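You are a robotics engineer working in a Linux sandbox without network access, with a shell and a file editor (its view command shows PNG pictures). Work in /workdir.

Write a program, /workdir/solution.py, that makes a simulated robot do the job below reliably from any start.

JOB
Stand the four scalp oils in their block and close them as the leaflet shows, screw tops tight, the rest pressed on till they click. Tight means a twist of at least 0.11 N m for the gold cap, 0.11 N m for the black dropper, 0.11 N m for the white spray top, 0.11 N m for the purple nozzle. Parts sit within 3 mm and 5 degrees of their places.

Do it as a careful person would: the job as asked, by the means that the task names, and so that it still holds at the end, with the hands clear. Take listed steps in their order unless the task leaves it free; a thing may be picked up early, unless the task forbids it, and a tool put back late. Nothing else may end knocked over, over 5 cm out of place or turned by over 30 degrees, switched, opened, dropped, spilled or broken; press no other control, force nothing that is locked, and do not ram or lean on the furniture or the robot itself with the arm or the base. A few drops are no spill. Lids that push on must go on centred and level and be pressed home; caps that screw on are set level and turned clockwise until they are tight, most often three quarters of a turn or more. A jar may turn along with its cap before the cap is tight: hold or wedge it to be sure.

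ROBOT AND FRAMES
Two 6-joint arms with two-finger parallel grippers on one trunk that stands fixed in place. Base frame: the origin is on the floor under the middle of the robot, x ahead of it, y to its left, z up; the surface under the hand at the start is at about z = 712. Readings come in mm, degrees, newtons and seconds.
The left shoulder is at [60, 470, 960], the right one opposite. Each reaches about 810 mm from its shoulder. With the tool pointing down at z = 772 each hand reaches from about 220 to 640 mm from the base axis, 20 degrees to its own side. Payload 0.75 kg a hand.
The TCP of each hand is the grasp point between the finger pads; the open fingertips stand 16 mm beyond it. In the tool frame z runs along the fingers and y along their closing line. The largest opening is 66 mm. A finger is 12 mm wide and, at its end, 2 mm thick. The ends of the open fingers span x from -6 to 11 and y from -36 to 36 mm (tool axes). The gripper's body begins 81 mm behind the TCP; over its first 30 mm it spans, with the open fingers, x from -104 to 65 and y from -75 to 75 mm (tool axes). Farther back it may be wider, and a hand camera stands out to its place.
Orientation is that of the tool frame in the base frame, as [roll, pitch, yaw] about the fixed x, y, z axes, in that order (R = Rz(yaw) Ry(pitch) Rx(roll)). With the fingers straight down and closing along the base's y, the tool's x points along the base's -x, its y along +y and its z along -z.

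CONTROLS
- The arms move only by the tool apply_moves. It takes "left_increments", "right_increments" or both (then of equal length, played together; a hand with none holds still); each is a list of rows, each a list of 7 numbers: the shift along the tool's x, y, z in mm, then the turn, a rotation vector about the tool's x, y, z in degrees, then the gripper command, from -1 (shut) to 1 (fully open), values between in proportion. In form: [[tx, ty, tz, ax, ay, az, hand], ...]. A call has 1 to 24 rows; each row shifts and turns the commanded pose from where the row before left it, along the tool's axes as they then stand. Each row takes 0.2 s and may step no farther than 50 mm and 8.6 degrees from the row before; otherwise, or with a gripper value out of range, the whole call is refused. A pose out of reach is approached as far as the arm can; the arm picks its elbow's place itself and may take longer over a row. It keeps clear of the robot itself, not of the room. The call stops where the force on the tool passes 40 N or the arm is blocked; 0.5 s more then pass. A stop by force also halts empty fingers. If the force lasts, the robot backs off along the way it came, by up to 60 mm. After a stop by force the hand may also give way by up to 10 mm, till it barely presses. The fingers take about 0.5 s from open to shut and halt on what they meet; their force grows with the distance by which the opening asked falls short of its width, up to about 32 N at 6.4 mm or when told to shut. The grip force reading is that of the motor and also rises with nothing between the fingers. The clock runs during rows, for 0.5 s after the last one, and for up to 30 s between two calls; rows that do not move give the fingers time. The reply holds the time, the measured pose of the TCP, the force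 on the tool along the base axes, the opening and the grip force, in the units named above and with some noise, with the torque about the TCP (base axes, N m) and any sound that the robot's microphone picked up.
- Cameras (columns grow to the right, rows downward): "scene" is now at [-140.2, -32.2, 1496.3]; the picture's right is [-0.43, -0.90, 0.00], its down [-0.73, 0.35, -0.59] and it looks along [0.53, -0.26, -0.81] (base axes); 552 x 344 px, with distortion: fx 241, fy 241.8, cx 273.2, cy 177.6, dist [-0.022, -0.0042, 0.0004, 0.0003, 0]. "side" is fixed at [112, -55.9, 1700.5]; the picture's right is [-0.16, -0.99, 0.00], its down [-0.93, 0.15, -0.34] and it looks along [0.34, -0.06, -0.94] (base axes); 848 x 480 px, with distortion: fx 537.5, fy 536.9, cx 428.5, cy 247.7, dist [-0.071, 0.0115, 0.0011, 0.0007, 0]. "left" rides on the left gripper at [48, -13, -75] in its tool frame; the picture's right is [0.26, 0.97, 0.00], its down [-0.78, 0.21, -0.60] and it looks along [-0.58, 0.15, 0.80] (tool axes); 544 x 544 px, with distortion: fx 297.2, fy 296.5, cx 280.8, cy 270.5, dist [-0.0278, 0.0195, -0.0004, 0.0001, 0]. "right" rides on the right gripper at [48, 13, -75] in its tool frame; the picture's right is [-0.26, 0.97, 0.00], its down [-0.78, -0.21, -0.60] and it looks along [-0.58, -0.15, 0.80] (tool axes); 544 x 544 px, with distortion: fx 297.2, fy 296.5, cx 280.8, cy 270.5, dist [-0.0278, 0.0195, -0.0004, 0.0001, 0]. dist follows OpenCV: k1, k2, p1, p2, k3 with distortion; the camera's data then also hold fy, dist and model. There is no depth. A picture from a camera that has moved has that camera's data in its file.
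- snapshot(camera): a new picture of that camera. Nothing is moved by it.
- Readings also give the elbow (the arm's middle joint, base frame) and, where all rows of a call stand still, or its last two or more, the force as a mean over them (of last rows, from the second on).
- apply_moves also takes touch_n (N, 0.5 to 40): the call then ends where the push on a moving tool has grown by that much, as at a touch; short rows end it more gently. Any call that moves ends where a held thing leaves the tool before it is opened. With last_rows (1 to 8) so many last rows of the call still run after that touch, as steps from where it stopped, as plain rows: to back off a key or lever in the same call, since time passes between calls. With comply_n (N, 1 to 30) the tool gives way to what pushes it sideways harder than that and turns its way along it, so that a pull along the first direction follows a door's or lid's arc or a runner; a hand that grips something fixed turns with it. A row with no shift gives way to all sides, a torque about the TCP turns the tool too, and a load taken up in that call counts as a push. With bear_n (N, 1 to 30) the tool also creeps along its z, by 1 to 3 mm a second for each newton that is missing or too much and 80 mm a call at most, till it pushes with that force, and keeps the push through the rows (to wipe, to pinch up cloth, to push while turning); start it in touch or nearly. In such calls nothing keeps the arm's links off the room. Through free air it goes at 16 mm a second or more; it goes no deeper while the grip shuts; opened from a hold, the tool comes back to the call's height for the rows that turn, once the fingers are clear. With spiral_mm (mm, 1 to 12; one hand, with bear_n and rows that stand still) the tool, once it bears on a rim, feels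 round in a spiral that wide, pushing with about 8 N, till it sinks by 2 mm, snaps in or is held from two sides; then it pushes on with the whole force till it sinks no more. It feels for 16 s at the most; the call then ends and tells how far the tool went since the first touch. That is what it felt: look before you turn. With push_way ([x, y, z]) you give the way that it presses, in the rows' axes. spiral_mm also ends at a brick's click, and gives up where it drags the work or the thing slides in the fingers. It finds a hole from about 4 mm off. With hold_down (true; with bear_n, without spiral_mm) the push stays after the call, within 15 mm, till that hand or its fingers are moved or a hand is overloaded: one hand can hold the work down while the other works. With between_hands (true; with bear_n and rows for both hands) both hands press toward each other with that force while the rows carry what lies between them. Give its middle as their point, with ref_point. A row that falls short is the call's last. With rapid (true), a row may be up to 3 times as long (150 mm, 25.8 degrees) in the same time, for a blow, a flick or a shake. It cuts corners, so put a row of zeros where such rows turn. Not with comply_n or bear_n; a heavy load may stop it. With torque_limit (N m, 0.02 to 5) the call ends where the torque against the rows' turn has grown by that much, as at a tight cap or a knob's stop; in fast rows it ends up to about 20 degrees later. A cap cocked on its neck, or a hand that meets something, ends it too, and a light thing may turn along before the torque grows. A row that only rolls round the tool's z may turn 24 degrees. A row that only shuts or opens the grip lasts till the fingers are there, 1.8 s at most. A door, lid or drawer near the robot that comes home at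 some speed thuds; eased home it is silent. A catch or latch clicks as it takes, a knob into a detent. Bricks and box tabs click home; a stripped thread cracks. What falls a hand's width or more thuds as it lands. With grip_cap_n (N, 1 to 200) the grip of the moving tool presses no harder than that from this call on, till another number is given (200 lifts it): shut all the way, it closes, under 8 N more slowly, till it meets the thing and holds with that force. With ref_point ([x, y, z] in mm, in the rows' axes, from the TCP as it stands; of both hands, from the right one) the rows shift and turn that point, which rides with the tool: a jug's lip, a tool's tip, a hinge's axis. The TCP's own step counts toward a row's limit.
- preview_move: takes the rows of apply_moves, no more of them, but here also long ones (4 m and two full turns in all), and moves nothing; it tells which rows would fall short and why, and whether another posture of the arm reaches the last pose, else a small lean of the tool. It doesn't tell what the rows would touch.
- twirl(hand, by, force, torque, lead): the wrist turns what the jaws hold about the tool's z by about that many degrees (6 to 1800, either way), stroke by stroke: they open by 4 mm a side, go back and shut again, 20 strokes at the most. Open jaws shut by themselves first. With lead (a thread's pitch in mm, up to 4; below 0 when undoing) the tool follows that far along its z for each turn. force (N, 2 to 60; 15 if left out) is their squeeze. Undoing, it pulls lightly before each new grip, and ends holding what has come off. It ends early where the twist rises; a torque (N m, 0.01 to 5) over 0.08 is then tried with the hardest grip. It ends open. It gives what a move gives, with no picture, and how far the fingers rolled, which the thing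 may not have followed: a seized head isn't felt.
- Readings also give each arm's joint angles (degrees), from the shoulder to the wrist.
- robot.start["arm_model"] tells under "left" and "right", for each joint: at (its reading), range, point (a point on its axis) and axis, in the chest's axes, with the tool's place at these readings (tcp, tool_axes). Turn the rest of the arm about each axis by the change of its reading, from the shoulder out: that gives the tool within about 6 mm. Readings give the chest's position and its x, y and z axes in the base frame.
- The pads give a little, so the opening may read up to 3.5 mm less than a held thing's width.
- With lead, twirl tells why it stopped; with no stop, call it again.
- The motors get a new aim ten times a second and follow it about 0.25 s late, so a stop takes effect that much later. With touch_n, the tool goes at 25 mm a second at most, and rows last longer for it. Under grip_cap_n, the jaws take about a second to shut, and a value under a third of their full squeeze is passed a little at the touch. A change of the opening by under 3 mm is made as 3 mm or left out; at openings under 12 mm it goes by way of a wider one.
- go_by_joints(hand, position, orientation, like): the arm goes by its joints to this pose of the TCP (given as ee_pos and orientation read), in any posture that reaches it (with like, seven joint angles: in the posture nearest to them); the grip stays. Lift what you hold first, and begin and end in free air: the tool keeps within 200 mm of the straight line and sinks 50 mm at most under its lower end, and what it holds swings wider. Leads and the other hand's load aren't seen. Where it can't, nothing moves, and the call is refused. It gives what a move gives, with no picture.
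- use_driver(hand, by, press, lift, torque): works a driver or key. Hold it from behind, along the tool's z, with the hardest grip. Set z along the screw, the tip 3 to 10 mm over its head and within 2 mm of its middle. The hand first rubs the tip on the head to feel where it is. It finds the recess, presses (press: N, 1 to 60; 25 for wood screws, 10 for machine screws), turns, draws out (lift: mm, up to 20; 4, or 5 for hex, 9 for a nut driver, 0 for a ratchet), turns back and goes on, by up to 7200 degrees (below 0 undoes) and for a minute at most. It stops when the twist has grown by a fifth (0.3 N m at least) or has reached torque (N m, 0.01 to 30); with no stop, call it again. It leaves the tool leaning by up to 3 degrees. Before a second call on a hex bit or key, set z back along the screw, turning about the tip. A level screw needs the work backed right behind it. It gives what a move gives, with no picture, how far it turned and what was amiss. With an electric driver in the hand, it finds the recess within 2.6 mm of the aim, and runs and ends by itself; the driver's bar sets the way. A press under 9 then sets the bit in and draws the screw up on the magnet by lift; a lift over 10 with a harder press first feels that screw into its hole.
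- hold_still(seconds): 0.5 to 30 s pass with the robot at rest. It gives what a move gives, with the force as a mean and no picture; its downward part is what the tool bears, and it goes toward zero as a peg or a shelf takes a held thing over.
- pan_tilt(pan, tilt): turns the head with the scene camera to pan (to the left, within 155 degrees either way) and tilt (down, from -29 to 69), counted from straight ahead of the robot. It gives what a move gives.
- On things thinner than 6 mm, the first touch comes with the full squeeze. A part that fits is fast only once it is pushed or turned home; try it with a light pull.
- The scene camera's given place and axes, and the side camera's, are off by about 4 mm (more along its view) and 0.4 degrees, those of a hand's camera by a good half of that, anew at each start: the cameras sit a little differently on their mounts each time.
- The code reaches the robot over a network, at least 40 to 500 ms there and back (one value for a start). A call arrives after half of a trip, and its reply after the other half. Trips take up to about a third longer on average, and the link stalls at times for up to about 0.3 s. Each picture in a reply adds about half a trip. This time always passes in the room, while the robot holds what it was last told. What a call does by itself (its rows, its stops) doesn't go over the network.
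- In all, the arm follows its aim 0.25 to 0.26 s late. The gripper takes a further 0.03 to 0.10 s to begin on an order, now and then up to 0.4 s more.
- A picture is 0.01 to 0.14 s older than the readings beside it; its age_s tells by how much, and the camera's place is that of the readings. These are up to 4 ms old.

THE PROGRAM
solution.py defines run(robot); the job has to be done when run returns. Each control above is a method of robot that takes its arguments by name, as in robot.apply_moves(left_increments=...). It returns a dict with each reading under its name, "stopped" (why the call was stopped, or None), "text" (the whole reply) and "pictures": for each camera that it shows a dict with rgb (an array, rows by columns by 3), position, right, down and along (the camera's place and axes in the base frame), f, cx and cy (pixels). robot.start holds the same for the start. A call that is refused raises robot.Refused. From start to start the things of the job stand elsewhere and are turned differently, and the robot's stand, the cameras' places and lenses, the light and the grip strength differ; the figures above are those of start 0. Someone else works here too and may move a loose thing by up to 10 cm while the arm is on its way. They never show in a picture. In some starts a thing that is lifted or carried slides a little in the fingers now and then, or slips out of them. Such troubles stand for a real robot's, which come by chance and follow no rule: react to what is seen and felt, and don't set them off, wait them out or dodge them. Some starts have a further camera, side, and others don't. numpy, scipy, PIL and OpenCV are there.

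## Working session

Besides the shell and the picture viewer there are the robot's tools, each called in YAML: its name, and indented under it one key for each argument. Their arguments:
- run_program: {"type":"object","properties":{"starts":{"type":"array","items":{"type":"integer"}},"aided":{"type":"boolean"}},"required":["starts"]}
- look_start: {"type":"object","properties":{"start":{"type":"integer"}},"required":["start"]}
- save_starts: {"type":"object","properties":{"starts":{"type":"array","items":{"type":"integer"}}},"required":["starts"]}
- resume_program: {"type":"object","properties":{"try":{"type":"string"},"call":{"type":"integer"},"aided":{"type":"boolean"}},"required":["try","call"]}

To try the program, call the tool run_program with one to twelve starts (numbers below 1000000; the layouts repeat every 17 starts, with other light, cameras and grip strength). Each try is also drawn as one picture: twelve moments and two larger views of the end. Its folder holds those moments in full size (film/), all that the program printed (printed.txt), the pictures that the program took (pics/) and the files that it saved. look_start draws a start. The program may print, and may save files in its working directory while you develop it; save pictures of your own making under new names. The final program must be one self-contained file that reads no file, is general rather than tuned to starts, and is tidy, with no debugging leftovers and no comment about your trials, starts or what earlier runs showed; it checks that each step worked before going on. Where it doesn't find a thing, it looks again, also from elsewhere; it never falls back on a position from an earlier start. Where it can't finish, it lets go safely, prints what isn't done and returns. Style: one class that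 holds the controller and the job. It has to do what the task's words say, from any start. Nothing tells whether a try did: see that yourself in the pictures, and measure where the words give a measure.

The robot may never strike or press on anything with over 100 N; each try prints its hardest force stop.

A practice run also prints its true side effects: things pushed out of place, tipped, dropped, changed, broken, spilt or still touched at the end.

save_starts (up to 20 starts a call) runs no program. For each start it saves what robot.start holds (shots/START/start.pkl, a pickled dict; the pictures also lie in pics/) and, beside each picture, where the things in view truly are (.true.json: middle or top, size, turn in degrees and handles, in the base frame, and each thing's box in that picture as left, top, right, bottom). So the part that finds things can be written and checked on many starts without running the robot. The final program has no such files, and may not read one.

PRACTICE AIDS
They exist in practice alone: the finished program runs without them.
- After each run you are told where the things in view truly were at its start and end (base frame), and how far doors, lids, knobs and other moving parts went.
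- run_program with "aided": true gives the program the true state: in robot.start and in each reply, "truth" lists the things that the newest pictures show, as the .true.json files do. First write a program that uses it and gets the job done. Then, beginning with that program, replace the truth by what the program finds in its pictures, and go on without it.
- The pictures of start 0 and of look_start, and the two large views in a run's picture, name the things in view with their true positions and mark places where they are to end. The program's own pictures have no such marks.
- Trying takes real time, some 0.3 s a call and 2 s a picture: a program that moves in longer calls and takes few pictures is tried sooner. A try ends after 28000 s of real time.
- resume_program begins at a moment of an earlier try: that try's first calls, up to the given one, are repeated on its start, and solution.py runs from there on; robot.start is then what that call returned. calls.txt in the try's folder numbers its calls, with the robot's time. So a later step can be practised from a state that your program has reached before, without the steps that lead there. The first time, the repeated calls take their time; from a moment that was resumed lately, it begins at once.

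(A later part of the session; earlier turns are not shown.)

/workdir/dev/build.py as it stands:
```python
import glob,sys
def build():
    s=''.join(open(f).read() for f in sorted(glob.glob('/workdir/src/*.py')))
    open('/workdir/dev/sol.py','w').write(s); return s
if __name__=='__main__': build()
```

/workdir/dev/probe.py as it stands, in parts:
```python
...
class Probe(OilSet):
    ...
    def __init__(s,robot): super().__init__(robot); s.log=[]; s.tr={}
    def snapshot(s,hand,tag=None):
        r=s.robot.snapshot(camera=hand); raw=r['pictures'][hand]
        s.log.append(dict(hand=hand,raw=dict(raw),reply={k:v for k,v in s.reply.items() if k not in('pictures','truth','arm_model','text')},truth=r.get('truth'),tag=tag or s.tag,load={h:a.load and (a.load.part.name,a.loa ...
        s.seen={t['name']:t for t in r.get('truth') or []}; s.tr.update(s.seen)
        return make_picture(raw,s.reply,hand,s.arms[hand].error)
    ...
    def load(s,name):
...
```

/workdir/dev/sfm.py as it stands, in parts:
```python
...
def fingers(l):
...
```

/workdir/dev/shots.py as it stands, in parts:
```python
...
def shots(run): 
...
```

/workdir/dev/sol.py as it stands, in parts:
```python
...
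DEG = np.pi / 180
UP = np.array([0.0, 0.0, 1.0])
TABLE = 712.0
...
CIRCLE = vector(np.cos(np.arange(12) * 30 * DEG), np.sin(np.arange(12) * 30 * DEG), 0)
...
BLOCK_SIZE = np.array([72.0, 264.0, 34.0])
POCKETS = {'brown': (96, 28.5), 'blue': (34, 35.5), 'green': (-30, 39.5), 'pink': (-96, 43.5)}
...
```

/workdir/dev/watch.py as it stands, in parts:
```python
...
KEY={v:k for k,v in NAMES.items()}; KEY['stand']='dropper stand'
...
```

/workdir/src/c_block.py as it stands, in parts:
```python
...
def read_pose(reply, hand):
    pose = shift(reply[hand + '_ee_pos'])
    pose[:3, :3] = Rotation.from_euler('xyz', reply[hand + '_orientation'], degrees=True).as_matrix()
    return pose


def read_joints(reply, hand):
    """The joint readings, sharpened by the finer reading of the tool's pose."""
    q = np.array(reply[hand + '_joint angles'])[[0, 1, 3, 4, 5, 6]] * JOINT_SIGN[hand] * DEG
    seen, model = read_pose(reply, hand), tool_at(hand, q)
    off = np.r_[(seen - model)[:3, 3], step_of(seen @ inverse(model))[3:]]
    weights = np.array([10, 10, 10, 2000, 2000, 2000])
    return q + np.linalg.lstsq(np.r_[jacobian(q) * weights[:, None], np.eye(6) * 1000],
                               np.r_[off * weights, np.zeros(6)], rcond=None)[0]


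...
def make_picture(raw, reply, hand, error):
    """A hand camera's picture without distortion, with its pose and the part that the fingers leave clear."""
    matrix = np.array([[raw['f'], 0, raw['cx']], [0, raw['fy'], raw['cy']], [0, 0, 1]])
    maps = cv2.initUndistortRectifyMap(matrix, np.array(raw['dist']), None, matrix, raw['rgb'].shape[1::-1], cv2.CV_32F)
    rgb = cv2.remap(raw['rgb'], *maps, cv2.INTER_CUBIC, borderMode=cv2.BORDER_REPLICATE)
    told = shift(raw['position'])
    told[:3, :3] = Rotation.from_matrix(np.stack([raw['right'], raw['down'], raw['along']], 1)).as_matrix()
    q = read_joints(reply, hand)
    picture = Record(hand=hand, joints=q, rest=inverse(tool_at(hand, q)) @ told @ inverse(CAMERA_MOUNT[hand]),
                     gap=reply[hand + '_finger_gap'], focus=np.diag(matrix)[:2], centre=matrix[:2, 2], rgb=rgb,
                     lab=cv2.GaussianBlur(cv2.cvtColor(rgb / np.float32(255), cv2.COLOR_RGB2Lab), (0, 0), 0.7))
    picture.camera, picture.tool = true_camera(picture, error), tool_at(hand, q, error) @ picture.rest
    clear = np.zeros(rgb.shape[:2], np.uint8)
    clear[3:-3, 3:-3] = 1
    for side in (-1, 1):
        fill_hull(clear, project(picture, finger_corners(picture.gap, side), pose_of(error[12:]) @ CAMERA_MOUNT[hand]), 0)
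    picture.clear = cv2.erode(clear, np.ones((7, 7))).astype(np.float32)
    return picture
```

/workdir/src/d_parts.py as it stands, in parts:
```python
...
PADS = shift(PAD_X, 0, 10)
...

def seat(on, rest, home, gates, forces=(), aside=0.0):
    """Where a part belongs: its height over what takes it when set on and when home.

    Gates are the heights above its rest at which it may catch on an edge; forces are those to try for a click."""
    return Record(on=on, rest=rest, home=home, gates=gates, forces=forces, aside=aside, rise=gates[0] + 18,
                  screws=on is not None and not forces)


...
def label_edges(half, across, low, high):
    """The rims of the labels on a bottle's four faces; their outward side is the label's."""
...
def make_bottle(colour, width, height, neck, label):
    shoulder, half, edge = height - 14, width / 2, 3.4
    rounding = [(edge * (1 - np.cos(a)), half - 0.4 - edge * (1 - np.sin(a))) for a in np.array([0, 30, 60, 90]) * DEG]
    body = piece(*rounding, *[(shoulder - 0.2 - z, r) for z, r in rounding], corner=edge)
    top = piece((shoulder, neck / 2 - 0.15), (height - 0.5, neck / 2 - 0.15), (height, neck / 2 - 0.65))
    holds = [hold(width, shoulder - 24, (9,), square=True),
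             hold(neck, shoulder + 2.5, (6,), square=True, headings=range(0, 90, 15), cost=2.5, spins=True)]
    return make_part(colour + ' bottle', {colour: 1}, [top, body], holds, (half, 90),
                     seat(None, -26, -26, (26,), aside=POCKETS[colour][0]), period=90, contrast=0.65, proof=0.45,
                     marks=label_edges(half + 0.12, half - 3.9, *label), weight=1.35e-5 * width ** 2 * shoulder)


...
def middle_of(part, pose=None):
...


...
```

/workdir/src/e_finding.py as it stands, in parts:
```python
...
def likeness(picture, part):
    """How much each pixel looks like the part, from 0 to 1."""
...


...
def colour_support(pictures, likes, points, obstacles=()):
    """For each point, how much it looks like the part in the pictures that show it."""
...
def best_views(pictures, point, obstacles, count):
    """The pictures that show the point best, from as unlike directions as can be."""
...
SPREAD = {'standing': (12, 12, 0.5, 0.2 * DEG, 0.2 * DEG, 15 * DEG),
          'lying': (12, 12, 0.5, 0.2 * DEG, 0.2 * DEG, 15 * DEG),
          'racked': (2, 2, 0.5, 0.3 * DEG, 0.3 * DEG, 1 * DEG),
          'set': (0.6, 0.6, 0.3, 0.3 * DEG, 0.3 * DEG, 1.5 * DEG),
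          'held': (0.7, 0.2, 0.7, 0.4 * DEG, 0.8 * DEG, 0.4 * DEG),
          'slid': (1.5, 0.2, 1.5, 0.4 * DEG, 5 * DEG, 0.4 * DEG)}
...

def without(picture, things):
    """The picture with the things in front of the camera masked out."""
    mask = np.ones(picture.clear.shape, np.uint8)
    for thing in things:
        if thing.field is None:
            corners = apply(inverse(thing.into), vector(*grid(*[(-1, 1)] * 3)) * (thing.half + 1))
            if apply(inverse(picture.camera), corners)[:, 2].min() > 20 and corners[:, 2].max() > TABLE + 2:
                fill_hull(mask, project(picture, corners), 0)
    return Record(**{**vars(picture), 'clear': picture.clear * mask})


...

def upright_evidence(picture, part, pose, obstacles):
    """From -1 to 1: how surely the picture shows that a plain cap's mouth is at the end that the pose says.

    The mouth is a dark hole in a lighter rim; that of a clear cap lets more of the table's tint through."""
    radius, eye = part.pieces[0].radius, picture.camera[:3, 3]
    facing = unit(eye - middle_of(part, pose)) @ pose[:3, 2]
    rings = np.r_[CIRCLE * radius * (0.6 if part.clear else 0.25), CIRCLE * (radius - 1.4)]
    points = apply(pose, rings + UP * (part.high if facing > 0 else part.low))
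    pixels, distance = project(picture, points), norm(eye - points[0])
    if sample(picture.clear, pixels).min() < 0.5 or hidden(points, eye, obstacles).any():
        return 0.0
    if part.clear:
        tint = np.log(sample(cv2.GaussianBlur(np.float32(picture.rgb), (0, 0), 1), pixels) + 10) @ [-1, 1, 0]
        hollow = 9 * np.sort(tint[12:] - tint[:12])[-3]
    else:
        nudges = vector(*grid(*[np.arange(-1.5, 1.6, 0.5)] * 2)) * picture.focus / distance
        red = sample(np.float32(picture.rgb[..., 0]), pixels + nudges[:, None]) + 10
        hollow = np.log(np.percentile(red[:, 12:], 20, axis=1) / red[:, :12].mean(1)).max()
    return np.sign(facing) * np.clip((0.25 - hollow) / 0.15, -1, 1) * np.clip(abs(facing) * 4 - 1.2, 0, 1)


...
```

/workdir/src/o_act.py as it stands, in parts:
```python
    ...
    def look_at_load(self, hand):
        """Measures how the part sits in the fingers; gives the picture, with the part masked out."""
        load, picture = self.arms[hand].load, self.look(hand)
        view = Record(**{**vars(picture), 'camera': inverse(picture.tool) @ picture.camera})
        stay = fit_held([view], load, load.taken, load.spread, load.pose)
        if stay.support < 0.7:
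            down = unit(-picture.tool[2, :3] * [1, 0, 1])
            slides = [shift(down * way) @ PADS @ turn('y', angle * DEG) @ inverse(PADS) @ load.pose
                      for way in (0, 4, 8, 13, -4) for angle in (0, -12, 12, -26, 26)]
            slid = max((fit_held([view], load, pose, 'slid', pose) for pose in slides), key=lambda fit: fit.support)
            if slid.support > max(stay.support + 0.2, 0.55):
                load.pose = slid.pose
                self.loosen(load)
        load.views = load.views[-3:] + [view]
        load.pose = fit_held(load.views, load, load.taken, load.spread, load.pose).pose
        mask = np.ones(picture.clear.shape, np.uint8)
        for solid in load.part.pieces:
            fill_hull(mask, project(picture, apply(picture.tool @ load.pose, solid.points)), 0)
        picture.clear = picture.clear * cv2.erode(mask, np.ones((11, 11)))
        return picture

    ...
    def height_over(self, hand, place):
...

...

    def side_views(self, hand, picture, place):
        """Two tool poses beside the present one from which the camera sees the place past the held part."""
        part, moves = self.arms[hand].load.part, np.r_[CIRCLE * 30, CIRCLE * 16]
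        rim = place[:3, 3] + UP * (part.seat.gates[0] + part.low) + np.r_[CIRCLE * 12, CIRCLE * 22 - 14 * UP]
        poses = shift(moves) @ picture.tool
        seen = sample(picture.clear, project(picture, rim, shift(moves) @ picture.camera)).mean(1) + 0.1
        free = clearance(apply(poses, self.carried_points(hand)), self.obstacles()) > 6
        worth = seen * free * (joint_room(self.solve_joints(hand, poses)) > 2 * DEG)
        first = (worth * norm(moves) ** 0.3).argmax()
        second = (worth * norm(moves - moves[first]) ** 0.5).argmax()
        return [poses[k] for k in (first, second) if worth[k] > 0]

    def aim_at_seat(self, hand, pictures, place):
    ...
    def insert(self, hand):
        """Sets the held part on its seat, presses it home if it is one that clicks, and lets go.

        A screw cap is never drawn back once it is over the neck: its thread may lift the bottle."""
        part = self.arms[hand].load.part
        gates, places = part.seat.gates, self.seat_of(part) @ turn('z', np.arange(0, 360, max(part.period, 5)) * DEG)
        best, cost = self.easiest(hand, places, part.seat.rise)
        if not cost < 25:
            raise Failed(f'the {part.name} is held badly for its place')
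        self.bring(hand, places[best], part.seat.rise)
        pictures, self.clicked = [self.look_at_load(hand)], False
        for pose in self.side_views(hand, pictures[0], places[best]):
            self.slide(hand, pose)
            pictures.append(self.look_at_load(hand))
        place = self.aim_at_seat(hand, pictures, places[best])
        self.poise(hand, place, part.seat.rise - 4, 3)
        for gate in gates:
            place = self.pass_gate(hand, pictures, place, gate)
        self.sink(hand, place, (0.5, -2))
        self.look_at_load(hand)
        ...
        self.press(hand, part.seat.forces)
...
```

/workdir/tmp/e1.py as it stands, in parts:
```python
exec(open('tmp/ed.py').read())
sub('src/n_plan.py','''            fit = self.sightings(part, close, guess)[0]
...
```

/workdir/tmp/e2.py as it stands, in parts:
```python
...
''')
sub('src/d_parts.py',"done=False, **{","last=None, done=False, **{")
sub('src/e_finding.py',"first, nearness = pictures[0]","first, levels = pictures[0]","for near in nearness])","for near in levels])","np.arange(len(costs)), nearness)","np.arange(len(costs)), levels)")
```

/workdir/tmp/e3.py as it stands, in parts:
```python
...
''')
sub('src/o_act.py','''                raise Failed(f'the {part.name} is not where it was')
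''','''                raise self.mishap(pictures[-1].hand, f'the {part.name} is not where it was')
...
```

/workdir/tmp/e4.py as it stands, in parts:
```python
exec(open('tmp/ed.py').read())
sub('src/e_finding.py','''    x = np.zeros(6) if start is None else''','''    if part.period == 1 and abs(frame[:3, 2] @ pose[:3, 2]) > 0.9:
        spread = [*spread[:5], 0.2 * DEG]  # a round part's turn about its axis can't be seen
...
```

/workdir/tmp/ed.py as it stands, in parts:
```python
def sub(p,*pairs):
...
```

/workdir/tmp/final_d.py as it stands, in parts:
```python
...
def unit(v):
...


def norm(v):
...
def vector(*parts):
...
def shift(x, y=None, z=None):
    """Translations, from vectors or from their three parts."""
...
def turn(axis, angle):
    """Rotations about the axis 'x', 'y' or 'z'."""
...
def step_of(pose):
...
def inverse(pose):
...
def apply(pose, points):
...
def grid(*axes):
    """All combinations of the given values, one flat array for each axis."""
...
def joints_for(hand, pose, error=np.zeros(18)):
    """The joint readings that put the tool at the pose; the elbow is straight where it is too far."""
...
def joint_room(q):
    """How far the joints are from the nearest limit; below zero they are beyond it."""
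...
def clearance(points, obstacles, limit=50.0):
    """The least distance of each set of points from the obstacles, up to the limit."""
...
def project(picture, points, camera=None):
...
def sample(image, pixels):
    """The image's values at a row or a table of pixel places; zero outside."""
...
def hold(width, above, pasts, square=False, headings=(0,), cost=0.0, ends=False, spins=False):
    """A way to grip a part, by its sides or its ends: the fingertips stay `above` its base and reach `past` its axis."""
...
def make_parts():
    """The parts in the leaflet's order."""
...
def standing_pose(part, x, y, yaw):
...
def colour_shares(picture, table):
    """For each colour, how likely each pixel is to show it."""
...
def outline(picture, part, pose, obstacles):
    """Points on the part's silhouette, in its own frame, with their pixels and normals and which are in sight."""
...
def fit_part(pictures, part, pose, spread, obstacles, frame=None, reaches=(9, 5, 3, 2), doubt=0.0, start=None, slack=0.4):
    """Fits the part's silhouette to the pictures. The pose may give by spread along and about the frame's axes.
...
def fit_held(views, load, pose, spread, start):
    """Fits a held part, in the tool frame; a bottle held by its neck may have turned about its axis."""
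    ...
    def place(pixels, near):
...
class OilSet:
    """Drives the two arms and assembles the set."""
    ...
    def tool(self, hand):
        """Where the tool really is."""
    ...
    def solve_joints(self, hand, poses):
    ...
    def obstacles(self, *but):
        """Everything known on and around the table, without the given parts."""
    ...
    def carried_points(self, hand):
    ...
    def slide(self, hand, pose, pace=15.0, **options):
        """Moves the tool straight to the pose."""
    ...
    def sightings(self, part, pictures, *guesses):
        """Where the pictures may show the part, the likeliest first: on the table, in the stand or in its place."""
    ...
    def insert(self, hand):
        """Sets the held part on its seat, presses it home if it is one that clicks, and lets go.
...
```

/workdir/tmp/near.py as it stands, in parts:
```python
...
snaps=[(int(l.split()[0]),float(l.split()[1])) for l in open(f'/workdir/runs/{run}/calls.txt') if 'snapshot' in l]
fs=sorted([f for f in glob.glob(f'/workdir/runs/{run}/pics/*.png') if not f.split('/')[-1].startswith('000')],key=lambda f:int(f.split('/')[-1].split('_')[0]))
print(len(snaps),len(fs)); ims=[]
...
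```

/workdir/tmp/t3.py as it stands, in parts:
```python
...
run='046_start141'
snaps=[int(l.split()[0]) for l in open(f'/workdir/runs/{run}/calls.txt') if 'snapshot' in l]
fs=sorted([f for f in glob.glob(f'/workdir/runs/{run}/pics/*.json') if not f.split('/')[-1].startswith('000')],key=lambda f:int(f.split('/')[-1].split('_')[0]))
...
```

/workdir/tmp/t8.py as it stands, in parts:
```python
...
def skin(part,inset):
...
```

```bash
cd /workdir; sed -n 1,75p src/c_block.py; cat dev/dv.py; ls runs/050_start154/pics | grep -E "^3(7|8)" | tr '\n' ' '; for r in 033_start58 034_start68 045_start130; do echo == $r; grep -E -A9 -m1 "^(374/664|202/379|349/694)" runs/$r/log.txt | cut -c1-170; done
```

```text
# ---------------------------------------------------------------- pictures

def project(picture, points, camera=None):
    local = apply(inverse(picture.camera if camera is None else camera), points)
    return local[..., :2] / np.maximum(local[..., 2:], 1.0) * picture.focus + picture.centre


def sample(image, pixels):
    """The image's values at a row or a table of pixel places; zero outside."""
    places = np.asarray(pixels, np.float32).reshape(len(pixels), -1, 2)
    values = cv2.remap(image, places[..., 0], places[..., 1], cv2.INTER_LINEAR)
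    return values.reshape(np.shape(pixels)[:-1] + image.shape[2:])


def fill_hull(mask, pixels, value):
    hull = cv2.convexHull(np.clip(pixels, -5000, 5000).astype(np.float32))
    cv2.fillConvexPoly(mask, np.round(hull * 16).astype(np.int32), value, shift=4)


def edge_normals(picture, camera, points, tangents, outward):
    """The pixels of edge points and the unit normals there, turned to the outward side."""
    pixels = project(picture, points, camera)
    along = unit(project(picture, points + tangents * 0.2, camera) - pixels)
    normals = vector(-along[:, 1], along[:, 0])
    sides = ((project(picture, points + outward * 0.2, camera) - pixels) * normals).sum(1)
    return pixels, normals * np.sign(sides)[:, None]


def cross_lines(image, pixels, normals, reach):
    """The image along each normal, in half pixels, and the offsets of those samples."""
    offsets = np.arange(-reach, reach + 0.1, 0.5)
    lines = pixels[:, None] + normals[:, None] * offsets[:, None]
    aside = vector(-normals[:, 1], normals[:, 0])[:, None]
    return sum(sample(image, lines + aside * k) for k in (-1.5, 0, 1.5)) / 3, offsets


def strongest(score, offsets):
    """Each line's peak, the nearer one preferred: its offset to a fraction of a pixel and its height."""
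    k = np.clip((score * np.exp(-0.5 * (offsets / offsets[-1]) ** 2)).argmax(1), 1, len(offsets) - 2)
    before, peak, after = (score[np.arange(len(k)), k + d] for d in (-1, 0, 1))
    return offsets[k] + 0.5 * np.clip(0.5 * (before - after) / np.minimum(before - 2 * peak + after, -1e-6), -1, 1), peak


def find_edges(picture, camera, model, reach, seen=None):
    """Matches a model's edge points to the picture. Edges marked dark are darker on their outward side."""
    pixels, normals = edge_normals(picture, camera, model.points, model.tangents, model.outward)
    values, offsets = cross_lines(picture.lab, pixels, normals, reach + 1)
    slope = values[:, 2:] - values[:, :-2]
    offset, height = strongest(np.where(model.dark[:, None], -slope[..., 0], norm(slope * [1, 2, 2])), offsets[1:-1])
    good = (height > 1) & (sample(picture.clear if seen is None else seen, pixels) > 0.99)
    return Record(points=model.points[good], pixels=(pixels + normals * offset[:, None])[good], normals=normals[good])


def misses(picture, camera, edges):
    """How far the matched edge points lie from their edges, in pixels."""
    return ((project(picture, edges.points, camera) - edges.pixels) * edges.normals).sum(1)


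def solve(residuals, start, scales, spread=None, softness=0.5, rounds=6, trust=1.0, slack=0.0):
    """Gauss-Newton steps that discount outliers; spread ties the unknowns to zero, with slack less so from afar."""
    x, scales = np.array(start, float), np.asarray(scales, float)
    for _ in range(rounds):
        r, pull = residuals(x), 1 / np.hypot(1e3 * scales if spread is None else spread, slack * x)
        slopes = np.array([(residuals(x + d) - r) * 1e3 for d in np.diag(scales * 1e-3)]).T
        weights = np.sqrt(trust / (softness ** 2 + r ** 2))
        x += scales * np.linalg.lstsq(np.r_[slopes * weights[:, None], np.diag(pull * scales)],
                                      -np.r_[r * weights, pull * x], rcond=None)[0]
    return x


def edge_model(lines):
    """Edge points from lines given as (start, end, outward direction, dark, number of points)."""
    rows = [(np.add(a, np.subtract(b, a) * (k + 0.5) / count), unit(np.subtract(b, a)), outward, dark)
"""dev helpers on top of sol"""
import sys,time,pickle,glob,os; sys.path.insert(0,'/workdir/dev')
import sol
from sol import *
import viz
np.set_printoptions(precision=2,suppress=True,linewidth=200)
U=np.r_[[DEG]*6,1,1,1,[DEG]*3,1,1,1,[DEG]*3]
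def calib(L):
    s=OilSet(Record(start=L[0]['reply']))
    for l in L:
        if l['tag']!='block': continue
        p=make_picture(l['raw'],l['reply'],l['hand'],s.arms[l['hand']].error)
        if not s.arms[l['hand']].fingers: s.fit_fingers(p)
        s.learn_from_block(p)
    return s
def old(L): return [dict(hand=l['cam'],raw=l['pic'],reply=l['read'],tag=l['tag'],truth=l['truth']) for l in L if l['cam'] in HANDS]
def truths(L):
    tr={}
    for l in L:
        for t in l['truth'] or []: tr[t['name']]=t
    return tr
def rectify(p,O,U,V,ur,vr,z=6,grid=5,gamma=1.):
    u=np.arange(ur[0],ur[1],1/z);v=np.arange(vr[0],vr[1],1/z); uu,vv=np.meshgrid(u,v)
    m=project(p,np.array(O)+uu[...,None]*np.array(U)+vv[...,None]*np.array(V)).astype(np.float32)
    im=cv2.remap(((p.rgb/255.)**gamma*255).astype(np.uint8),m[...,0],m[...,1],cv2.INTER_CUBIC); ov=im.copy()
    for a in range(int(np.ceil(ur[0]/grid))*grid,int(ur[1]),grid):
        x=int(round((a-ur[0])*z)); cv2.line(ov,(x,0),(x,im.shape[0]),(0,255,255) if a else (255,0,0))
        if a%10==0: cv2.putText(im,str(a),(x+1,im.shape[0]-4),0,.35,(255,255,255))
    for a in range(int(np.ceil(vr[0]/grid))*grid,int(vr[1]),grid):
        y=int(round((a-vr[0])*z)); cv2.line(ov,(0,y),(im.shape[1],y),(0,255,255) if a else (255,0,0))
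        if a%10==0: cv2.putText(im,str(a),(0,y-1),0,.35,(255,255,255))
    return cv2.addWeighted(im,.8,ov,.2,0)
371_left.json 371_left.png 373_left.json 373_left.png 375_left.json 375_left.png 380_right.json 380_right.png 382_right.json 382_right.png 384_right.json 384_right.png 386_right.json 386_right.png 388_right.json 388_right.png == 033_start58
374/664   load s0.70 [ 0.4 -0.7  0. ]  err [-0.2 -0.4  5.2] tilt 0/1 
376/666   load s0.79 [ 0.4 -0.7 -0.2]  err [-0.6 -0.2  5.8] tilt 0/1 
377/666   load s0.78 [ 0.5 -0.6 -0.3]  err [-0.4 -0.3  5.7] tilt 0/1 
377/666   seat green [-0.4 -0.2 -0. ]
380/669   load s0.77 [ 0.5 -0.5 -0.4]  err [ 0.2 -0.2  5.1] tilt 0/1 
380/669   seat green [-0.4 -0.2 -0.1]
387/676     sink True 23.8:[-0.1  1.3 22.3] 21.5:[ 0.4  0.7 19.5] 18.0:[ 0.3  0.6 16.4] 12.0:[ 0.6  0.8 11.2] 6.0:[0.1 1.3 5.8]
388/677     sink False 0.5:[ 1.3 -0.6  5.5]
389/677   loosen
389/677   load s1.06 [ 3.9  3.1 -0.2]  err [ 0.8 -0.7  0.1] tilt 0/0 
== 034_start68
202/379   load s0.76 [ 0.1  0.9 -0.6]  err [ 0.8 -0.1 -5.4] tilt 1/0 
204/380   load s0.92 [ 0.   1.6 -2.4]  err [ 1.2 -1.6 -6.1] tilt 2/0 
206/382   load s0.85 [ 0.1  1.6 -2.7]  err [ 0.6 -0.7 -5.3] tilt 3/0 
207/382   load s0.87 [ 0.1  1.5 -2.9]  err [ 0.6 -0.7 -5.2] tilt 3/0 
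207/382   seat brown [ 0.3 -0.  -0.6]
210/385   load s0.80 [ 0.1  1.6 -2.9]  err [ 0.1 -0.7 -6. ] tilt 0/3 
210/385   seat brown [ 0.2 -0.  -0.6]
221/394     sink False 23.8:[-4.2  0.9 21.5] 21.5:[-2.5 -0.1 20.8] 18.0:[-1.2 -0.8 19.4] 12.0:[ 0.  -2.7 13.6] 6.0:[-0.1 -2.9  8.6]
221/394   loosen
222/395     off left 0.35 [ 0.6 -3.1  5.2] [-32.  54.  54. -25.  58.  73.]
== 045_start130
349/694   load s0.76 [ 0.2 -0.4 -0.8]  err [0.4 0.  4.6] tilt 1/2 
351/696   loosen
351/696   load s1.13 [ 3.1  3.2 -1.7]  err [ 0.7 -0.2 -0.2] tilt 2/2 
353/700   load s1.19 [ 3.1  3.1 -1.7]  err [-0.1  0.6  1.2] tilt 2/2 
354/700   load s1.18 [ 3.1  3.1 -1.7]  err [-0.1  0.7  0.3] tilt 2/2 
354/700   seat green [0.2 0.1 0.1]
357/703   load s1.15 [ 3.1  3.1 -1.7]  err [ 0.2 -0.2  0.5] tilt 0/0 
357/703   seat green [0.2 0.1 0.1]
366/713     sink True 23.8:[ 0.1  0.4 23. ] 21.5:[-0.1  0.4 19.8] 18.0:[ 0.1  0.1 17.5] 12.0:[ 0.1  0.2 12.1] 6.0:[0.1 0.4 5.9]
368/715     sink False 0.5:[0.5 0.1 1.1] -2.0:[ 1.  -0.5  1.2]
```

```bash
cd /workdir; grep -n "def make_picture" -A22 src/c_block.py; cat > tmp/rep.py <<'E'
"""load pictures of an unaided try by call number, with the calibration of an aided try of the same start"""
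import sys; sys.path.insert(0,'/workdir/dev')
from probe import *
import json
def loader(run,aided):
    snaps=[int(l.split()[0]) for l in open(f'/workdir/runs/{run}/calls.txt') if 'snapshot' in l]
    fs=sorted([f for f in glob.glob(f'/workdir/runs/{run}/pics/*.png') if not f.split('/')[-1].startswith('000')],key=lambda f:int(f.split('/')[-1].split('_')[0]))
    S=pickle.load(open(f'/workdir/runs/{aided}/shots.pkl','rb')); last={s['hand']:s for s in S}
    def get(n,gap=66):
        f=fs[snaps.index(n)]; hand=f[:-4].split('_')[-1]; raw=json.load(open(f[:-3]+'json')); raw['rgb']=cv2.imread(f)[...,::-1].copy()
        C=np.eye(4); C[:3,:3]=Rotation.from_matrix(np.array([raw['right'],raw['down'],raw['along']]).T).as_matrix(); C[:3,3]=raw['position']
        T=C@inverse(CAMERA_MOUNT[hand]); q=joints_for(hand,T)
        reply={hand+'_ee_pos':T[:3,3],hand+'_orientation':Rotation.from_matrix(T[:3,:3]).as_euler('xyz',degrees=True),hand+'_finger_gap':gap,hand+'_joint angles':np.insert(q*JOINT_SIGN[hand]/DEG,2,0)}
        p=make_picture(raw,reply,hand,last[hand]['error']); p.shares=colour_shares(p,last[hand]['table']); return p
    return get,S,snaps
E
grep -n "def read_joints" -A12 src/*.py
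```

```text
184:def make_picture(raw, reply, hand, error):
185-    """A hand camera's picture without distortion, with its pose and the part that the fingers leave clear."""
186-    matrix = np.array([[raw['f'], 0, raw['cx']], [0, raw['fy'], raw['cy']], [0, 0, 1]])
187-    maps = cv2.initUndistortRectifyMap(matrix, np.array(raw['dist']), None, matrix, raw['rgb'].shape[1::-1], cv2.CV_32F)
188-    rgb = cv2.remap(raw['rgb'], *maps, cv2.INTER_CUBIC, borderMode=cv2.BORDER_REPLICATE)
189-    told = shift(raw['position'])
190-    told[:3, :3] = Rotation.from_matrix(np.stack([raw['right'], raw['down'], raw['along']], 1)).as_matrix()
191-    q = read_joints(reply, hand)
192-    picture = Record(hand=hand, joints=q, rest=inverse(tool_at(hand, q)) @ told @ inverse(CAMERA_MOUNT[hand]),
193-                     gap=reply[hand + '_finger_gap'], focus=np.diag(matrix)[:2], centre=matrix[:2, 2], rgb=rgb,
194-                     lab=cv2.GaussianBlur(cv2.cvtColor(rgb / np.float32(255), cv2.COLOR_RGB2Lab), (0, 0), 0.7))
195-    picture.camera, picture.tool = true_camera(picture, error), tool_at(hand, q, error) @ picture.rest
196-    clear = np.zeros(rgb.shape[:2], np.uint8)
197-    clear[3:-3, 3:-3] = 1
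198-    for side in (-1, 1):
199-        fill_hull(clear, project(picture, finger_corners(picture.gap, side), pose_of(error[12:]) @ CAMERA_MOUNT[hand]), 0)
200-    picture.clear = cv2.erode(clear, np.ones((7, 7))).astype(np.float32)
201-    return picture
src/c_block.py:167:def read_joints(reply, hand):
src/c_block.py-168-    """The joint readings, sharpened by the finer reading of the tool's pose."""
src/c_block.py-169-    q = np.array(reply[hand + '_joint angles'])[[0, 1, 3, 4, 5, 6]] * JOINT_SIGN[hand] * DEG
src/c_block.py-170-    seen, model = read_pose(reply, hand), tool_at(hand, q)
src/c_block.py-171-    off = np.r_[(seen - model)[:3, 3], step_of(seen @ inverse(model))[3:]]
src/c_block.py-172-    weights = np.array([10, 10, 10, 2000, 2000, 2000])
src/c_block.py-173-    return q + np.linalg.lstsq(np.r_[jacobian(q) * weights[:, None], np.eye(6) * 1000],
src/c_block.py-174-                               np.r_[off * weights, np.zeros(6)], rcond=None)[0]
src/c_block.py-175-
src/c_block.py-176-
src/c_block.py-177-def true_camera(picture, error):
src/c_block.py-178-    """Where the camera really was, given the arm's errors."""
src/c_block.py-179-    hand, q = picture.hand, picture.joints
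```

```bash
cd /workdir; cat > tmp/s1.py <<'E'
exec(open('tmp/rep.py').read())
get,S,snaps=loader('050_start154','051_start154')
block=S[-1]['block']; W=block@inverse(shift(496,90,746))
g=make_parts()['green']; g.state='standing'
pose=W@standing_pose(g,414,160,0)
P=[get(375,66),get(377,50),get(379,50)]
f=fit_part(P,g,pose,SPREAD['standing'],[]); print(f.support,f.pose[:3,3])
taken=inverse(P[-1].tool)@f.pose; print(taken)
g.state='held'
ims=[]
for n in (384,386):
    p=get(n,37.4); view=Record(**{**vars(p),'camera':inverse(p.tool)@p.camera})
    load=Record(part=g,hold=g.holds[0])
    down=unit(-p.tool[2,:3]*[1,0,1])
    t=time.time(); R=[]
    for way in range(-4,30,4):
        for a in (0,-12,12,-26,26):
            T=shift(down*way)@PADS@turn('y',a*DEG)@inverse(PADS)@taken
            r=fit_held([view],load,T,'slid',T); R.append((r.support,way,a,r.pose))
    print(n,time.time()-t,'stay',fit_held([view],load,taken,'held',taken).support)
    R.sort(key=lambda r:-r[0])
    for s,way,a,T in R[:6]: print('  %.2f'%s,way,a,(step_of(inverse(PADS)@T@inverse(taken)@PADS)/[1,1,1,DEG,DEG,DEG]).round(1),'foot',(inverse(block)@p.tool@T)[:3,3].round(1))
    im=p.rgb.copy()
    for T,c in ((taken,(255,0,0)),(R[0][3],(0,255,255))):
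        for a in outline(view,g,T,[]).pixels: cv2.circle(im,tuple(int(v) for v in a),1,c,-1)
    ims.append(im)
cv2.imwrite('tmp/a.png',np.hstack(ims)[...,::-1])
E
python3 tmp/s1.py
```

```text
0.9266997540344979 [416.6  156.64 711.75]
[[ 0.94 -0.   -0.34 27.45]
 [-0.   -1.    0.    0.45]
 [-0.34  0.   -0.94 70.07]
 [ 0.    0.    0.    1.  ]]
384 0.5089051723480225 stay 0.47903477971797154
  0.97 24 0 [ 6.8 -0.3 22.6  0.2  0.4 -0.1] foot [  0.2 -30.2  -5. ]
  0.95 20 0 [ 6.9 -0.3 22.4  0.2  0.4 -0.1] foot [  0.2 -30.2  -4.8]
  0.90 20 -12 [ 5.1 -0.3 21.1  0.3 -8.1 -0.2] foot [  0.  -40.9  -2.7]
  0.74 16 -12 [  4.7  -0.4  20.4   0.4 -10.8  -0.3] foot [ -0.2 -44.1  -1.4]
  0.72 24 12 [ 8.2 -0.1 22.4  0.1  5.  -0. ] foot [  0.5 -23.7  -4.8]
  0.71 28 0 [ 7.2 -0.3 24.4  0.2  0.1 -0.1] foot [  0.2 -30.8  -6.8]
386 0.5251681804656982 stay 0.349263351724294
  1.09 28 12 [10.5  0.1 23.  -0.3 13.9  0.4] foot [ -1.  -30.1  -2.4]
  1.05 24 12 [10.5  0.2 22.8 -0.4 13.7  0.4] foot [ -0.8 -30.3  -2.2]
  0.76 20 0 [ 7.3 -0.  23.1  0.2  1.8 -0.2] foot [ -1.7 -46.7  -3.6]
  0.75 24 0 [ 7.3 -0.  23.4  0.2  2.  -0.2] foot [ -1.8 -46.7  -3.9]
  0.71 28 26 [ 9.   0.3 25.5 -0.2 23.   0.2] foot [ -1.  -22.9  -0.6]
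  0.71 24 26 [ 9.5  0.2 24.2 -0.2 19.6  0.2] foot [ -1.1 -25.5  -1.1]
```

View /workdir/tmp/a.png

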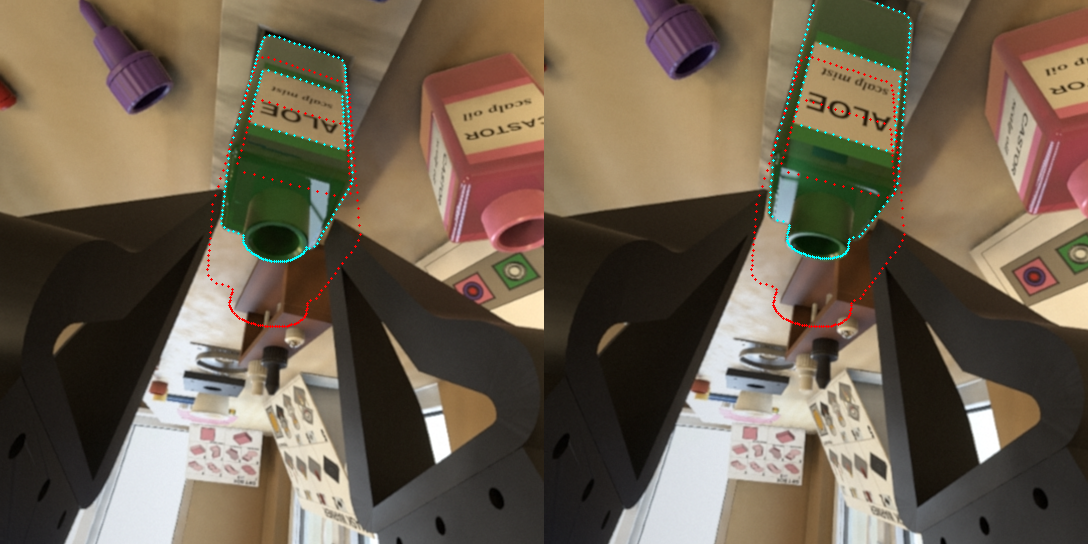

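```bash
cd /workdir; cat > tmp/s2.py <<'E'
# how a wider slide search would act on the saved in-hand pictures
import sys; sys.path.insert(0,'/workdir/dev')
from watch import *
parts=make_parts()
for f in sorted(glob.glob('/workdir/runs/0[345]*/shots.pkl'))[int(sys.argv[1])::2]:
    run=f.split('/')[-2]
    if int(run[:3])<33: continue
    S=pickle.load(open(f,'rb')); blk=[s['seen']['marble bottle block'] for s in S if 'marble bottle block' in s['seen']][0]; prev=None; n=0
    for s in S:
        if not s['load']: prev=None; continue
        k,pose,taken=s['load']; first=prev!=k; prev=k
        if not first or KEY[k] not in s['seen']: continue
        part=parts[k]; part.state='held'
        raw={**s['raw'],'rgb':cv2.imdecode(s['raw']['rgb'],1)}; p=make_picture(raw,s['reply'],s['hand'],s['error']); p.shares=colour_shares(p,s['table'])
        gap=s['reply'][s['hand']+'_finger_gap']; hold=min(part.holds,key=lambda h:abs(h.width-gap-1))
        view=Record(**{**vars(p),'camera':inverse(p.tool)@p.camera}); load=Record(part=part,hold=hold)
        stay=fit_held([view],load,taken,'held',pose); n+=1
        W=s['block']@inverse(shift(*blk['centre'][:2],746))
        err=lambda T:((inverse(W)@p.tool@T@[0,0,(part.low+part.high)/2,1])[:3]-s['seen'][KEY[k]]['centre']).round(1)
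        if stay.support<0.6/part.contrast:
            down=unit(-p.tool[2,:3]*[1,0,1])
            R=[(fit_held([view],load,T,'slid',T),way,a) for way in (0,4,8,13,18,23,-4) if way<part.high-hold.above for a in (0,-12,12,-26,26) for T in [shift(down*way)@PADS@turn('y',a*DEG)@inverse(PADS)@pose]]
            b,way,a=max(R,key=lambda r:r[0].support)
            if b.support>max(stay.support+.2,.55): print(run,s['n'],k,'old' if stay.support<.7 and way<14 else 'NEW','%.2f>%.2f'%(stay.support,b.support),way,a,err(stay.pose),err(b.pose),flush=True)
    print('#',n,file=sys.stderr)
E
(python3 tmp/s2.py 0 > tmp/o0.txt 2>tmp/e0.txt & python3 tmp/s2.py 1 > tmp/o1.txt 2>tmp/e1.txt; wait); cat tmp/o0.txt tmp/o1.txt | sort; cat tmp/e0.txt tmp/e1.txt | awk '/^#/{s+=$2} !/^#/{print} END{print s}'
```

```text
033_start61 429 gold old 0.60>0.85 0 0 [ 0.1 -1.1 -0.2] [ 0.7 -0.2  0.4]
034_start68 202 brown NEW 0.77>1.05 -4 0 [ 0.8 -0.1 -5.4] [ 0.8  0.  -1.4]
034_start69 414 gold old 0.67>0.91 0 -26 [ 1.6  2.3 -0.9] [0.4 1.  0.2]
034_start72 268 green old 0.58>1.13 4 0 [-0.1  0.6  3.5] [-0.1  0.6 -0.2]
034_start72 311 pink old 0.69>1.21 4 0 [-0.1 -0.2  5.3] [-0.2  0.1  0.1]
034_start73 262 green old 0.36>0.99 4 0 [0.9 2.4 5.6] [0.8 0.8 0.6]
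035_start81 908 nozzle old 0.38>0.76 4 -26 [ 0.1  0.8 -1.6] [ 0.1  0.2 -0.3]
036_start84 172 brown old 0.48>1.17 8 0 [1.  0.1 7.8] [ 0.7 -0.1 -0.2]
036_start86 295 pink old 0.58>1.18 4 0 [0.8 0.3 4.2] [ 0.8 -0.1  0.1]
036_start86 398 gold old 0.69>0.93 0 -12 [0.1 1.2 0.4] [-0.3  0.8  0.8]
036_start86 699 cover old 0.67>1.22 4 -12 [ 2.3  2.6 -0.4] [1.3 0.7 0.2]
036_start87 168 brown old 0.49>1.18 8 0 [-0.4  0.4  7.4] [-0.5  0.4  0.4]
036_start89 308 pink old 0.59>1.34 4 0 [ 0.8 -0.2  3. ] [ 0.9 -0.3  0. ]
038_start95 564 gold old 0.56>0.83 0 12 [-1.2 -1.4 -0.4] [-0.4 -0.3  0.3]
039_start101 304 pink old 0.60>1.36 4 0 [ 0.1 -0.4  5.2] [ 0.9 -0.3  0.4]
040_start111 599 pink old 0.40>1.19 8 0 [0.  0.5 9.1] [-0.2  0.5  1.2]
043_start129 537 gold old 0.59>0.91 4 0 [-0.4 -1.8 -1.1] [ 0.1 -1.  -0.9]
045_start130 349 green NEW 0.76>1.14 8 0 [0.4 0.  4.6] [ 0.3  0.4 -0. ]
051_start128 880 tip old 0.39>0.82 4 0 [ 0.3 -0.4  4.2] [ 0.2 -0.4 -0.3]
051_start154 294 pink old 0.62>1.18 4 0 [0.5 0.  3.9] [ 0.4 -0.3 -0.3]
840
```

```bash
cd /workdir; cat tmp/ed.py; cp -r src tmp/src_d; cat > tmp/e50.py <<'E'
exec(open('tmp/ed.py').read())
sub('src/o_act.py','''        if stay.support < 0.7:
            down = unit(-picture.tool[2, :3] * [1, 0, 1])
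            slides = [shift(down * way) @ PADS @ turn('y', angle * DEG) @ inverse(PADS) @ load.pose
                      for way in (0, 4, 8, 13, -4) for angle in (0, -12, 12, -26, 26)]
''','''        if stay.support * load.part.contrast < 0.6:
            down, room = unit(-picture.tool[2, :3] * [1, 0, 1]), load.part.high - load.hold.above
            slides = [shift(down * way) @ PADS @ turn('y', angle * DEG) @ inverse(PADS) @ load.pose
                      for way in (0, 4, 8, 13, 18, 23, -4) if way < room for angle in (0, -12, 12, -26, 26)]
''')
sub('src/d_parts.py','''def seat(on, rest, home, gates, forces=(), aside=0.0):''','''def seat(on, rest, home, gates, forces=(), aside=0.0, hover=18):''')
sub('src/d_parts.py','''    Gates are the heights above its rest at which it may catch on an edge; forces are those to try for a click."""
    return Record(on=on, rest=rest, home=home, gates=gates, forces=forces, aside=aside, rise=gates[0] + 18,''','''    Gates are the heights above its rest at which it may catch on an edge; forces are those to try for a click.
    It is brought to hover over the first gate by as much as it can slide down in the fingers."""
    return Record(on=on, rest=rest, home=home, gates=gates, forces=forces, aside=aside, rise=gates[0] + hover,''')
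sub('src/d_parts.py','''                     seat(None, -26, -26, (26,), aside=POCKETS[colour][0]), period=90, contrast=0.65, proof=0.45,
                     marks=label_edges(half + 0.12, half - 3.9, *label), weight=1.35e-5 * width ** 2 * shoulder)''','''                     seat(None, -26, -26, (26,), aside=POCKETS[colour][0], hover=28), period=90, contrast=0.65,
                     proof=0.45, marks=label_edges(half + 0.12, half - 3.9, *label),
                     weight=1.35e-5 * width ** 2 * shoulder)''')
sub('src/o_act.py','''    def side_views(self, hand, picture, place):
        """Two tool poses beside the present one from which the camera sees the place past the held part."""
        part, moves = self.arms[hand].load.part, np.r_[CIRCLE * 30, CIRCLE * 16]
        rim = place[:3, 3] + UP * (part.seat.gates[0] + part.low) + np.r_[CIRCLE * 12, CIRCLE * 22 - 14 * UP]
        poses = shift(moves) @ picture.tool
        seen = sample(picture.clear, project(picture, rim, shift(moves) @ picture.camera)).mean(1) + 0.1
        free = clearance(apply(poses, self.carried_points(hand)), self.obstacles()) > 6
        worth = seen * free * (joint_room(self.solve_joints(hand, poses)) > 2 * DEG)
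        first = (worth * norm(moves) ** 0.3).argmax()
        second = (worth * norm(moves - moves[first]) ** 0.5).argmax()
        return [poses[k] for k in (first, second) if worth[k] > 0]
''','''    def side_steps(self, hand, picture, place):
        """Two shifts of the tool from which the camera sees the place past the held part."""
        part, moves = self.arms[hand].load.part, np.r_[CIRCLE * 30, CIRCLE * 16]
        rim = place[:3, 3] + UP * (part.seat.gates[0] + part.low) + np.r_[CIRCLE * 12, CIRCLE * 22 - 14 * UP]
        poses = shift(moves) @ picture.tool
        seen = sample(picture.clear, project(picture, rim, shift(moves) @ picture.camera)).mean(1) + 0.1
        free = clearance(apply(poses, self.carried_points(hand)), self.obstacles()) > 6
        worth = seen * free * (joint_room(self.solve_joints(hand, poses)) > 2 * DEG)
        first = (worth * norm(moves) ** 0.3).argmax()
        second = (worth * norm(moves - moves[first]) ** 0.5).argmax()
        return [moves[k] for k in (first, second) if worth[k] > 0]

    def look_hovering(self, hand, place):
        """Looks at the held part over its place, and lifts it again if it has slid down in the fingers."""
        picture = self.look_at_load(hand)
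        sag = self.arms[hand].load.part.seat.rise - self.height_over(hand, place)
        if sag < 7:
            return picture
        self.slide(hand, shift(0, 0, sag) @ self.tool(hand), pace=7)
        return self.look_at_load(hand)
''')
sub('src/o_act.py','''        pictures, self.clicked = [self.look_at_load(hand)], False
        for pose in self.side_views(hand, pictures[0], places[best]):
            self.slide(hand, pose)
            pictures.append(self.look_at_load(hand))
''','''        pictures, self.clicked = [self.look_hovering(hand, places[best])], False
        for step in self.side_steps(hand, pictures[0], places[best]):
            raised = max((pictures[-1].tool - pictures[0].tool)[2, 3], 0)
            self.slide(hand, shift(step + raised * UP) @ pictures[0].tool)
            pictures.append(self.look_hovering(hand, places[best]))
''')
E
python3 tmp/e50.py; python3 dev/build.py
```

```text
def sub(p,*pairs):
    s=open(p).read()
    for a,b in zip(pairs[::2],pairs[1::2]):
        assert s.count(a)==1,(p,a,s.count(a)); s=s.replace(a,b)
    open(p,'w').write(s)
def cut(p,a,b,new):
    s=open(p).read(); i=s.index(a); j=s.index(b,i) if b else len(s); open(p,'w').write(s[:i]+new+s[j:])
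```

```bash
cd /workdir; cp tmp/src_d/o_act.py src/o_act.py; cat > tmp/e51.py <<'E'
exec(open('tmp/ed.py').read())
sub('src/o_act.py','''        if stay.support < 0.7:
            down = unit(-picture.tool[2, :3] * [1, 0, 1])
            slides = [shift(down * way) @ PADS @ turn('y', angle * DEG) @ inverse(PADS) @ load.pose
                      for way in (0, 4, 8, 13, -4) for angle in (0, -12, 12, -26, 26)]
''','''        if stay.support * load.part.contrast < 0.6:
            down, room = unit(-picture.tool[2, :3] * [1, 0, 1]), load.part.high - load.hold.above
            slides = [shift(down * way) @ PADS @ turn('y', angle * DEG) @ inverse(PADS) @ load.pose
                      for way in (0, 4, 8, 13, 18, 23, -4) if way < room for angle in (0, -12, 12, -26, 26)]
''')
sub('src/d_parts.py','''    It is brought to hover over the first gate by as much as it can slide down in the fingers."""''','''    It is first held over the top gate by hover, which leaves it room to slide down in the fingers."""''')
sub('src/d_parts.py','hover=28','hover=30')
sub('src/e_finding.py','''          'racked': (2, 2, 0.5''','''          'askew': (5, 5, 5, 6 * DEG, 6 * DEG, 6 * DEG),
          'racked': (2, 2, 0.5''')
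sub('src/e_finding.py','''def without(picture, things):
    """The picture with the things in front of the camera masked out."""''','''def without(picture, things, above=TABLE):
    """The picture with the things in front of the camera masked out, if they rise above that level."""''',
'corners[:, 2].max() > TABLE + 2','corners[:, 2].max() > above + 2')
sub('src/e_finding.py','''def upright_evidence(''','''def search_askew(pictures, part, obstacles):
    """Looks for a lost part at any height and tilt near where it was last: it may lie on the block or lean on something."""
    pitch, corner = 4.0, np.r_[part.last[:2] - 150, TABLE]
    cells = corner + pitch * np.moveaxis(np.indices((76, 76, 34)), 0, -1)
    views = [without(picture, obstacles, TABLE + BLOCK_SIZE[2]) for picture in best_views(pictures, part.last, [], 8)]
    if len(views) < 2:
        return []
    likes = [likeness(picture, part) for picture in views]
    volume = colour_support(views, likes, cells) ** 2
    yaw, tilt = grid(np.arange(0, 360, 15) * DEG, np.array([0, 25, 50, 70, 90, 110, 135]) * DEG)
    attitudes = turn('z', yaw) @ turn('y', tilt) @ shift(-middle_of(part, np.eye(4)))
    support, fits = ndimage.gaussian_filter(volume, part.stride * 1.5 / pitch), []
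    for _ in range(2):
        if support.max() < 0.08:
            break
        spot = cells.reshape(-1, 3)[support.argmax()]
        support[norm(cells - spot) < 12 * part.stride] = 0
        poses = shift(spot + vector(*grid(*[np.arange(-3, 4) * part.stride] * 3)))[:, None] @ attitudes
        fill = np.array([ndimage.map_coordinates(volume, (apply(row, part.skin[::3]) - corner).T / pitch, order=0).mean(0)
                         for row in poses])
        poses, fill = poses[fill.argmax(0), np.arange(len(attitudes))], fill.max(0)
        near = best_views(pictures, spot, obstacles, 4)
        for _ in range(5):
            pose = poses[fill.argmax()]
            fill[norm(poses[:, :3, 2] - pose[:3, 2]) < 0.5] = 0
            fits.append(fit_part(near, part, pose, SPREAD['askew'], obstacles, reaches=(14, 9, 5, 3, 2)))
    return [Record(**vars(fit), state='askew') for fit in fits]


def upright_evidence(''')
E
python3 tmp/e51.py; python3 dev/build.py; cat > tmp/s3.py <<'E'
exec(open('tmp/rep.py').read())
get,S,snaps=loader('050_start154','051_start154')
block=S[-1]['block']; W=block@inverse(shift(496,90,746))
st=sorted(glob.glob('runs/051_start154/state_*.pkl'),key=lambda f:int(f.split('_')[-1][:-4]))
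s=OilSet(Record(start=pickle.load(open('/workdir/shots/0/start.pkl','rb'))))
for f in st:
    d=pickle.load(open(f,'rb'))
    if d['parts']['blue'].done: break
s.__dict__.update(d); g=s.parts['green']; g.pose=None; g.state=None; g.last=np.array([496,60,TABLE])
print({k:(p.state,p.pose is not None and middle_of(p).round().tolist()) for k,p in s.parts.items()})
ns=[n for n in snaps if 390<n<500]; print(ns)
P=[get(n) for n in ns[:27:3]+ns[27:30]]
obs=s.obstacles(g)
t=time.time(); F=search_askew(P,g,obs); print(time.time()-t)
for f in F: print('%.2f %.1f'%(f.support,f.sight),(inverse(W)@np.r_[middle_of(g,f.pose),1])[:3].round(1),f.pose[:3,2],f.pose[2,:2])
for f in s.sightings(g,P)[:4]: print(f.state,'%.2f %.1f'%(f.support,f.sight),middle_of(g,f.pose))
E
python3 tmp/s3.py
```

```text
{'brown': ('set', [496.0, 184.0, 760.0]), 'blue': ('set', [496.0, 122.0, 760.0]), 'green': (None, False), 'pink': ('standing', [590.0, 64.0, 762.0]), 'plug': ('racked', [548.0, -110.0, 795.0]), 'gold': ('lying', [511.0, 266.0, 724.0]), 'dropper': ('racked', [543.0, -165.0, 810.0]), 'spray': ('racked', [538.0, -220.0, 807.0]), 'cover': ('standing', [340.0, -195.0, 725.0]), 'nozzle': ('lying', [404.0, 41.0, 723.0]), 'tip': ('lying', [321.0, -4.0, 719.0])}
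[392, 394, 396, 398, 400, 402, 404, 406, 408, 410, 412, 414, 416, 418, 420, 424, 426, 428, 430, 432, 434, 436, 438, 440, 442, 444, 446, 448, 452, 456, 458, 462, 465, 468, 470, 472, 474, 477, 479, 483, 485, 487, 489, 492, 494, 497]
1.0925121307373047
0.14 3.9 [515.   56.3 777.9] [-0.91  0.23 -0.34] [-0.93 -0.13]
0.25 3.7 [519.2  64.4 762.9] [-0.98 -0.16 -0.07] [-0.99 -0.15]
0.60 1.8 [488.9  59.3 733.3] [-0.04  0.05  1.  ] [0.05 0.04]
0.19 3.8 [509.6  75.6 768.3] [-0.76 -0.6  -0.23] [-0.92 -0.32]
0.33 2.6 [507.6  60.  738.4] [-0.68  0.03  0.73] [-0.68 -0.  ]
0.05 3.2 [448.5  90.9 791.2] [0.76 0.55 0.34] [-0.87  0.37]
0.08 2.5 [477.1 175.7 832.7] [-0.51 -0.85  0.17] [-0.96 -0.22]
0.03 2.8 [438.8 138.4 856.6] [ 0.75 -0.09 -0.66] [-0.75 -0.04]
0.05 3.2 [486.4 154.7 839.2] [-0.77 -0.24 -0.59] [-0.72 -0.37]
0.06 3.6 [483.4 112.2 841.4] [-0.59  0.54 -0.61] [-0.79  0.11]
standing 0.26 3.8 [541.95  61.7  756.58]
lying 0.22 3.1 [530.62  62.76 736.59]
lying 0.22 3.1 [530.62  62.76 736.59]
lying 0.22 3.1 [530.51  62.74 736.65]
```

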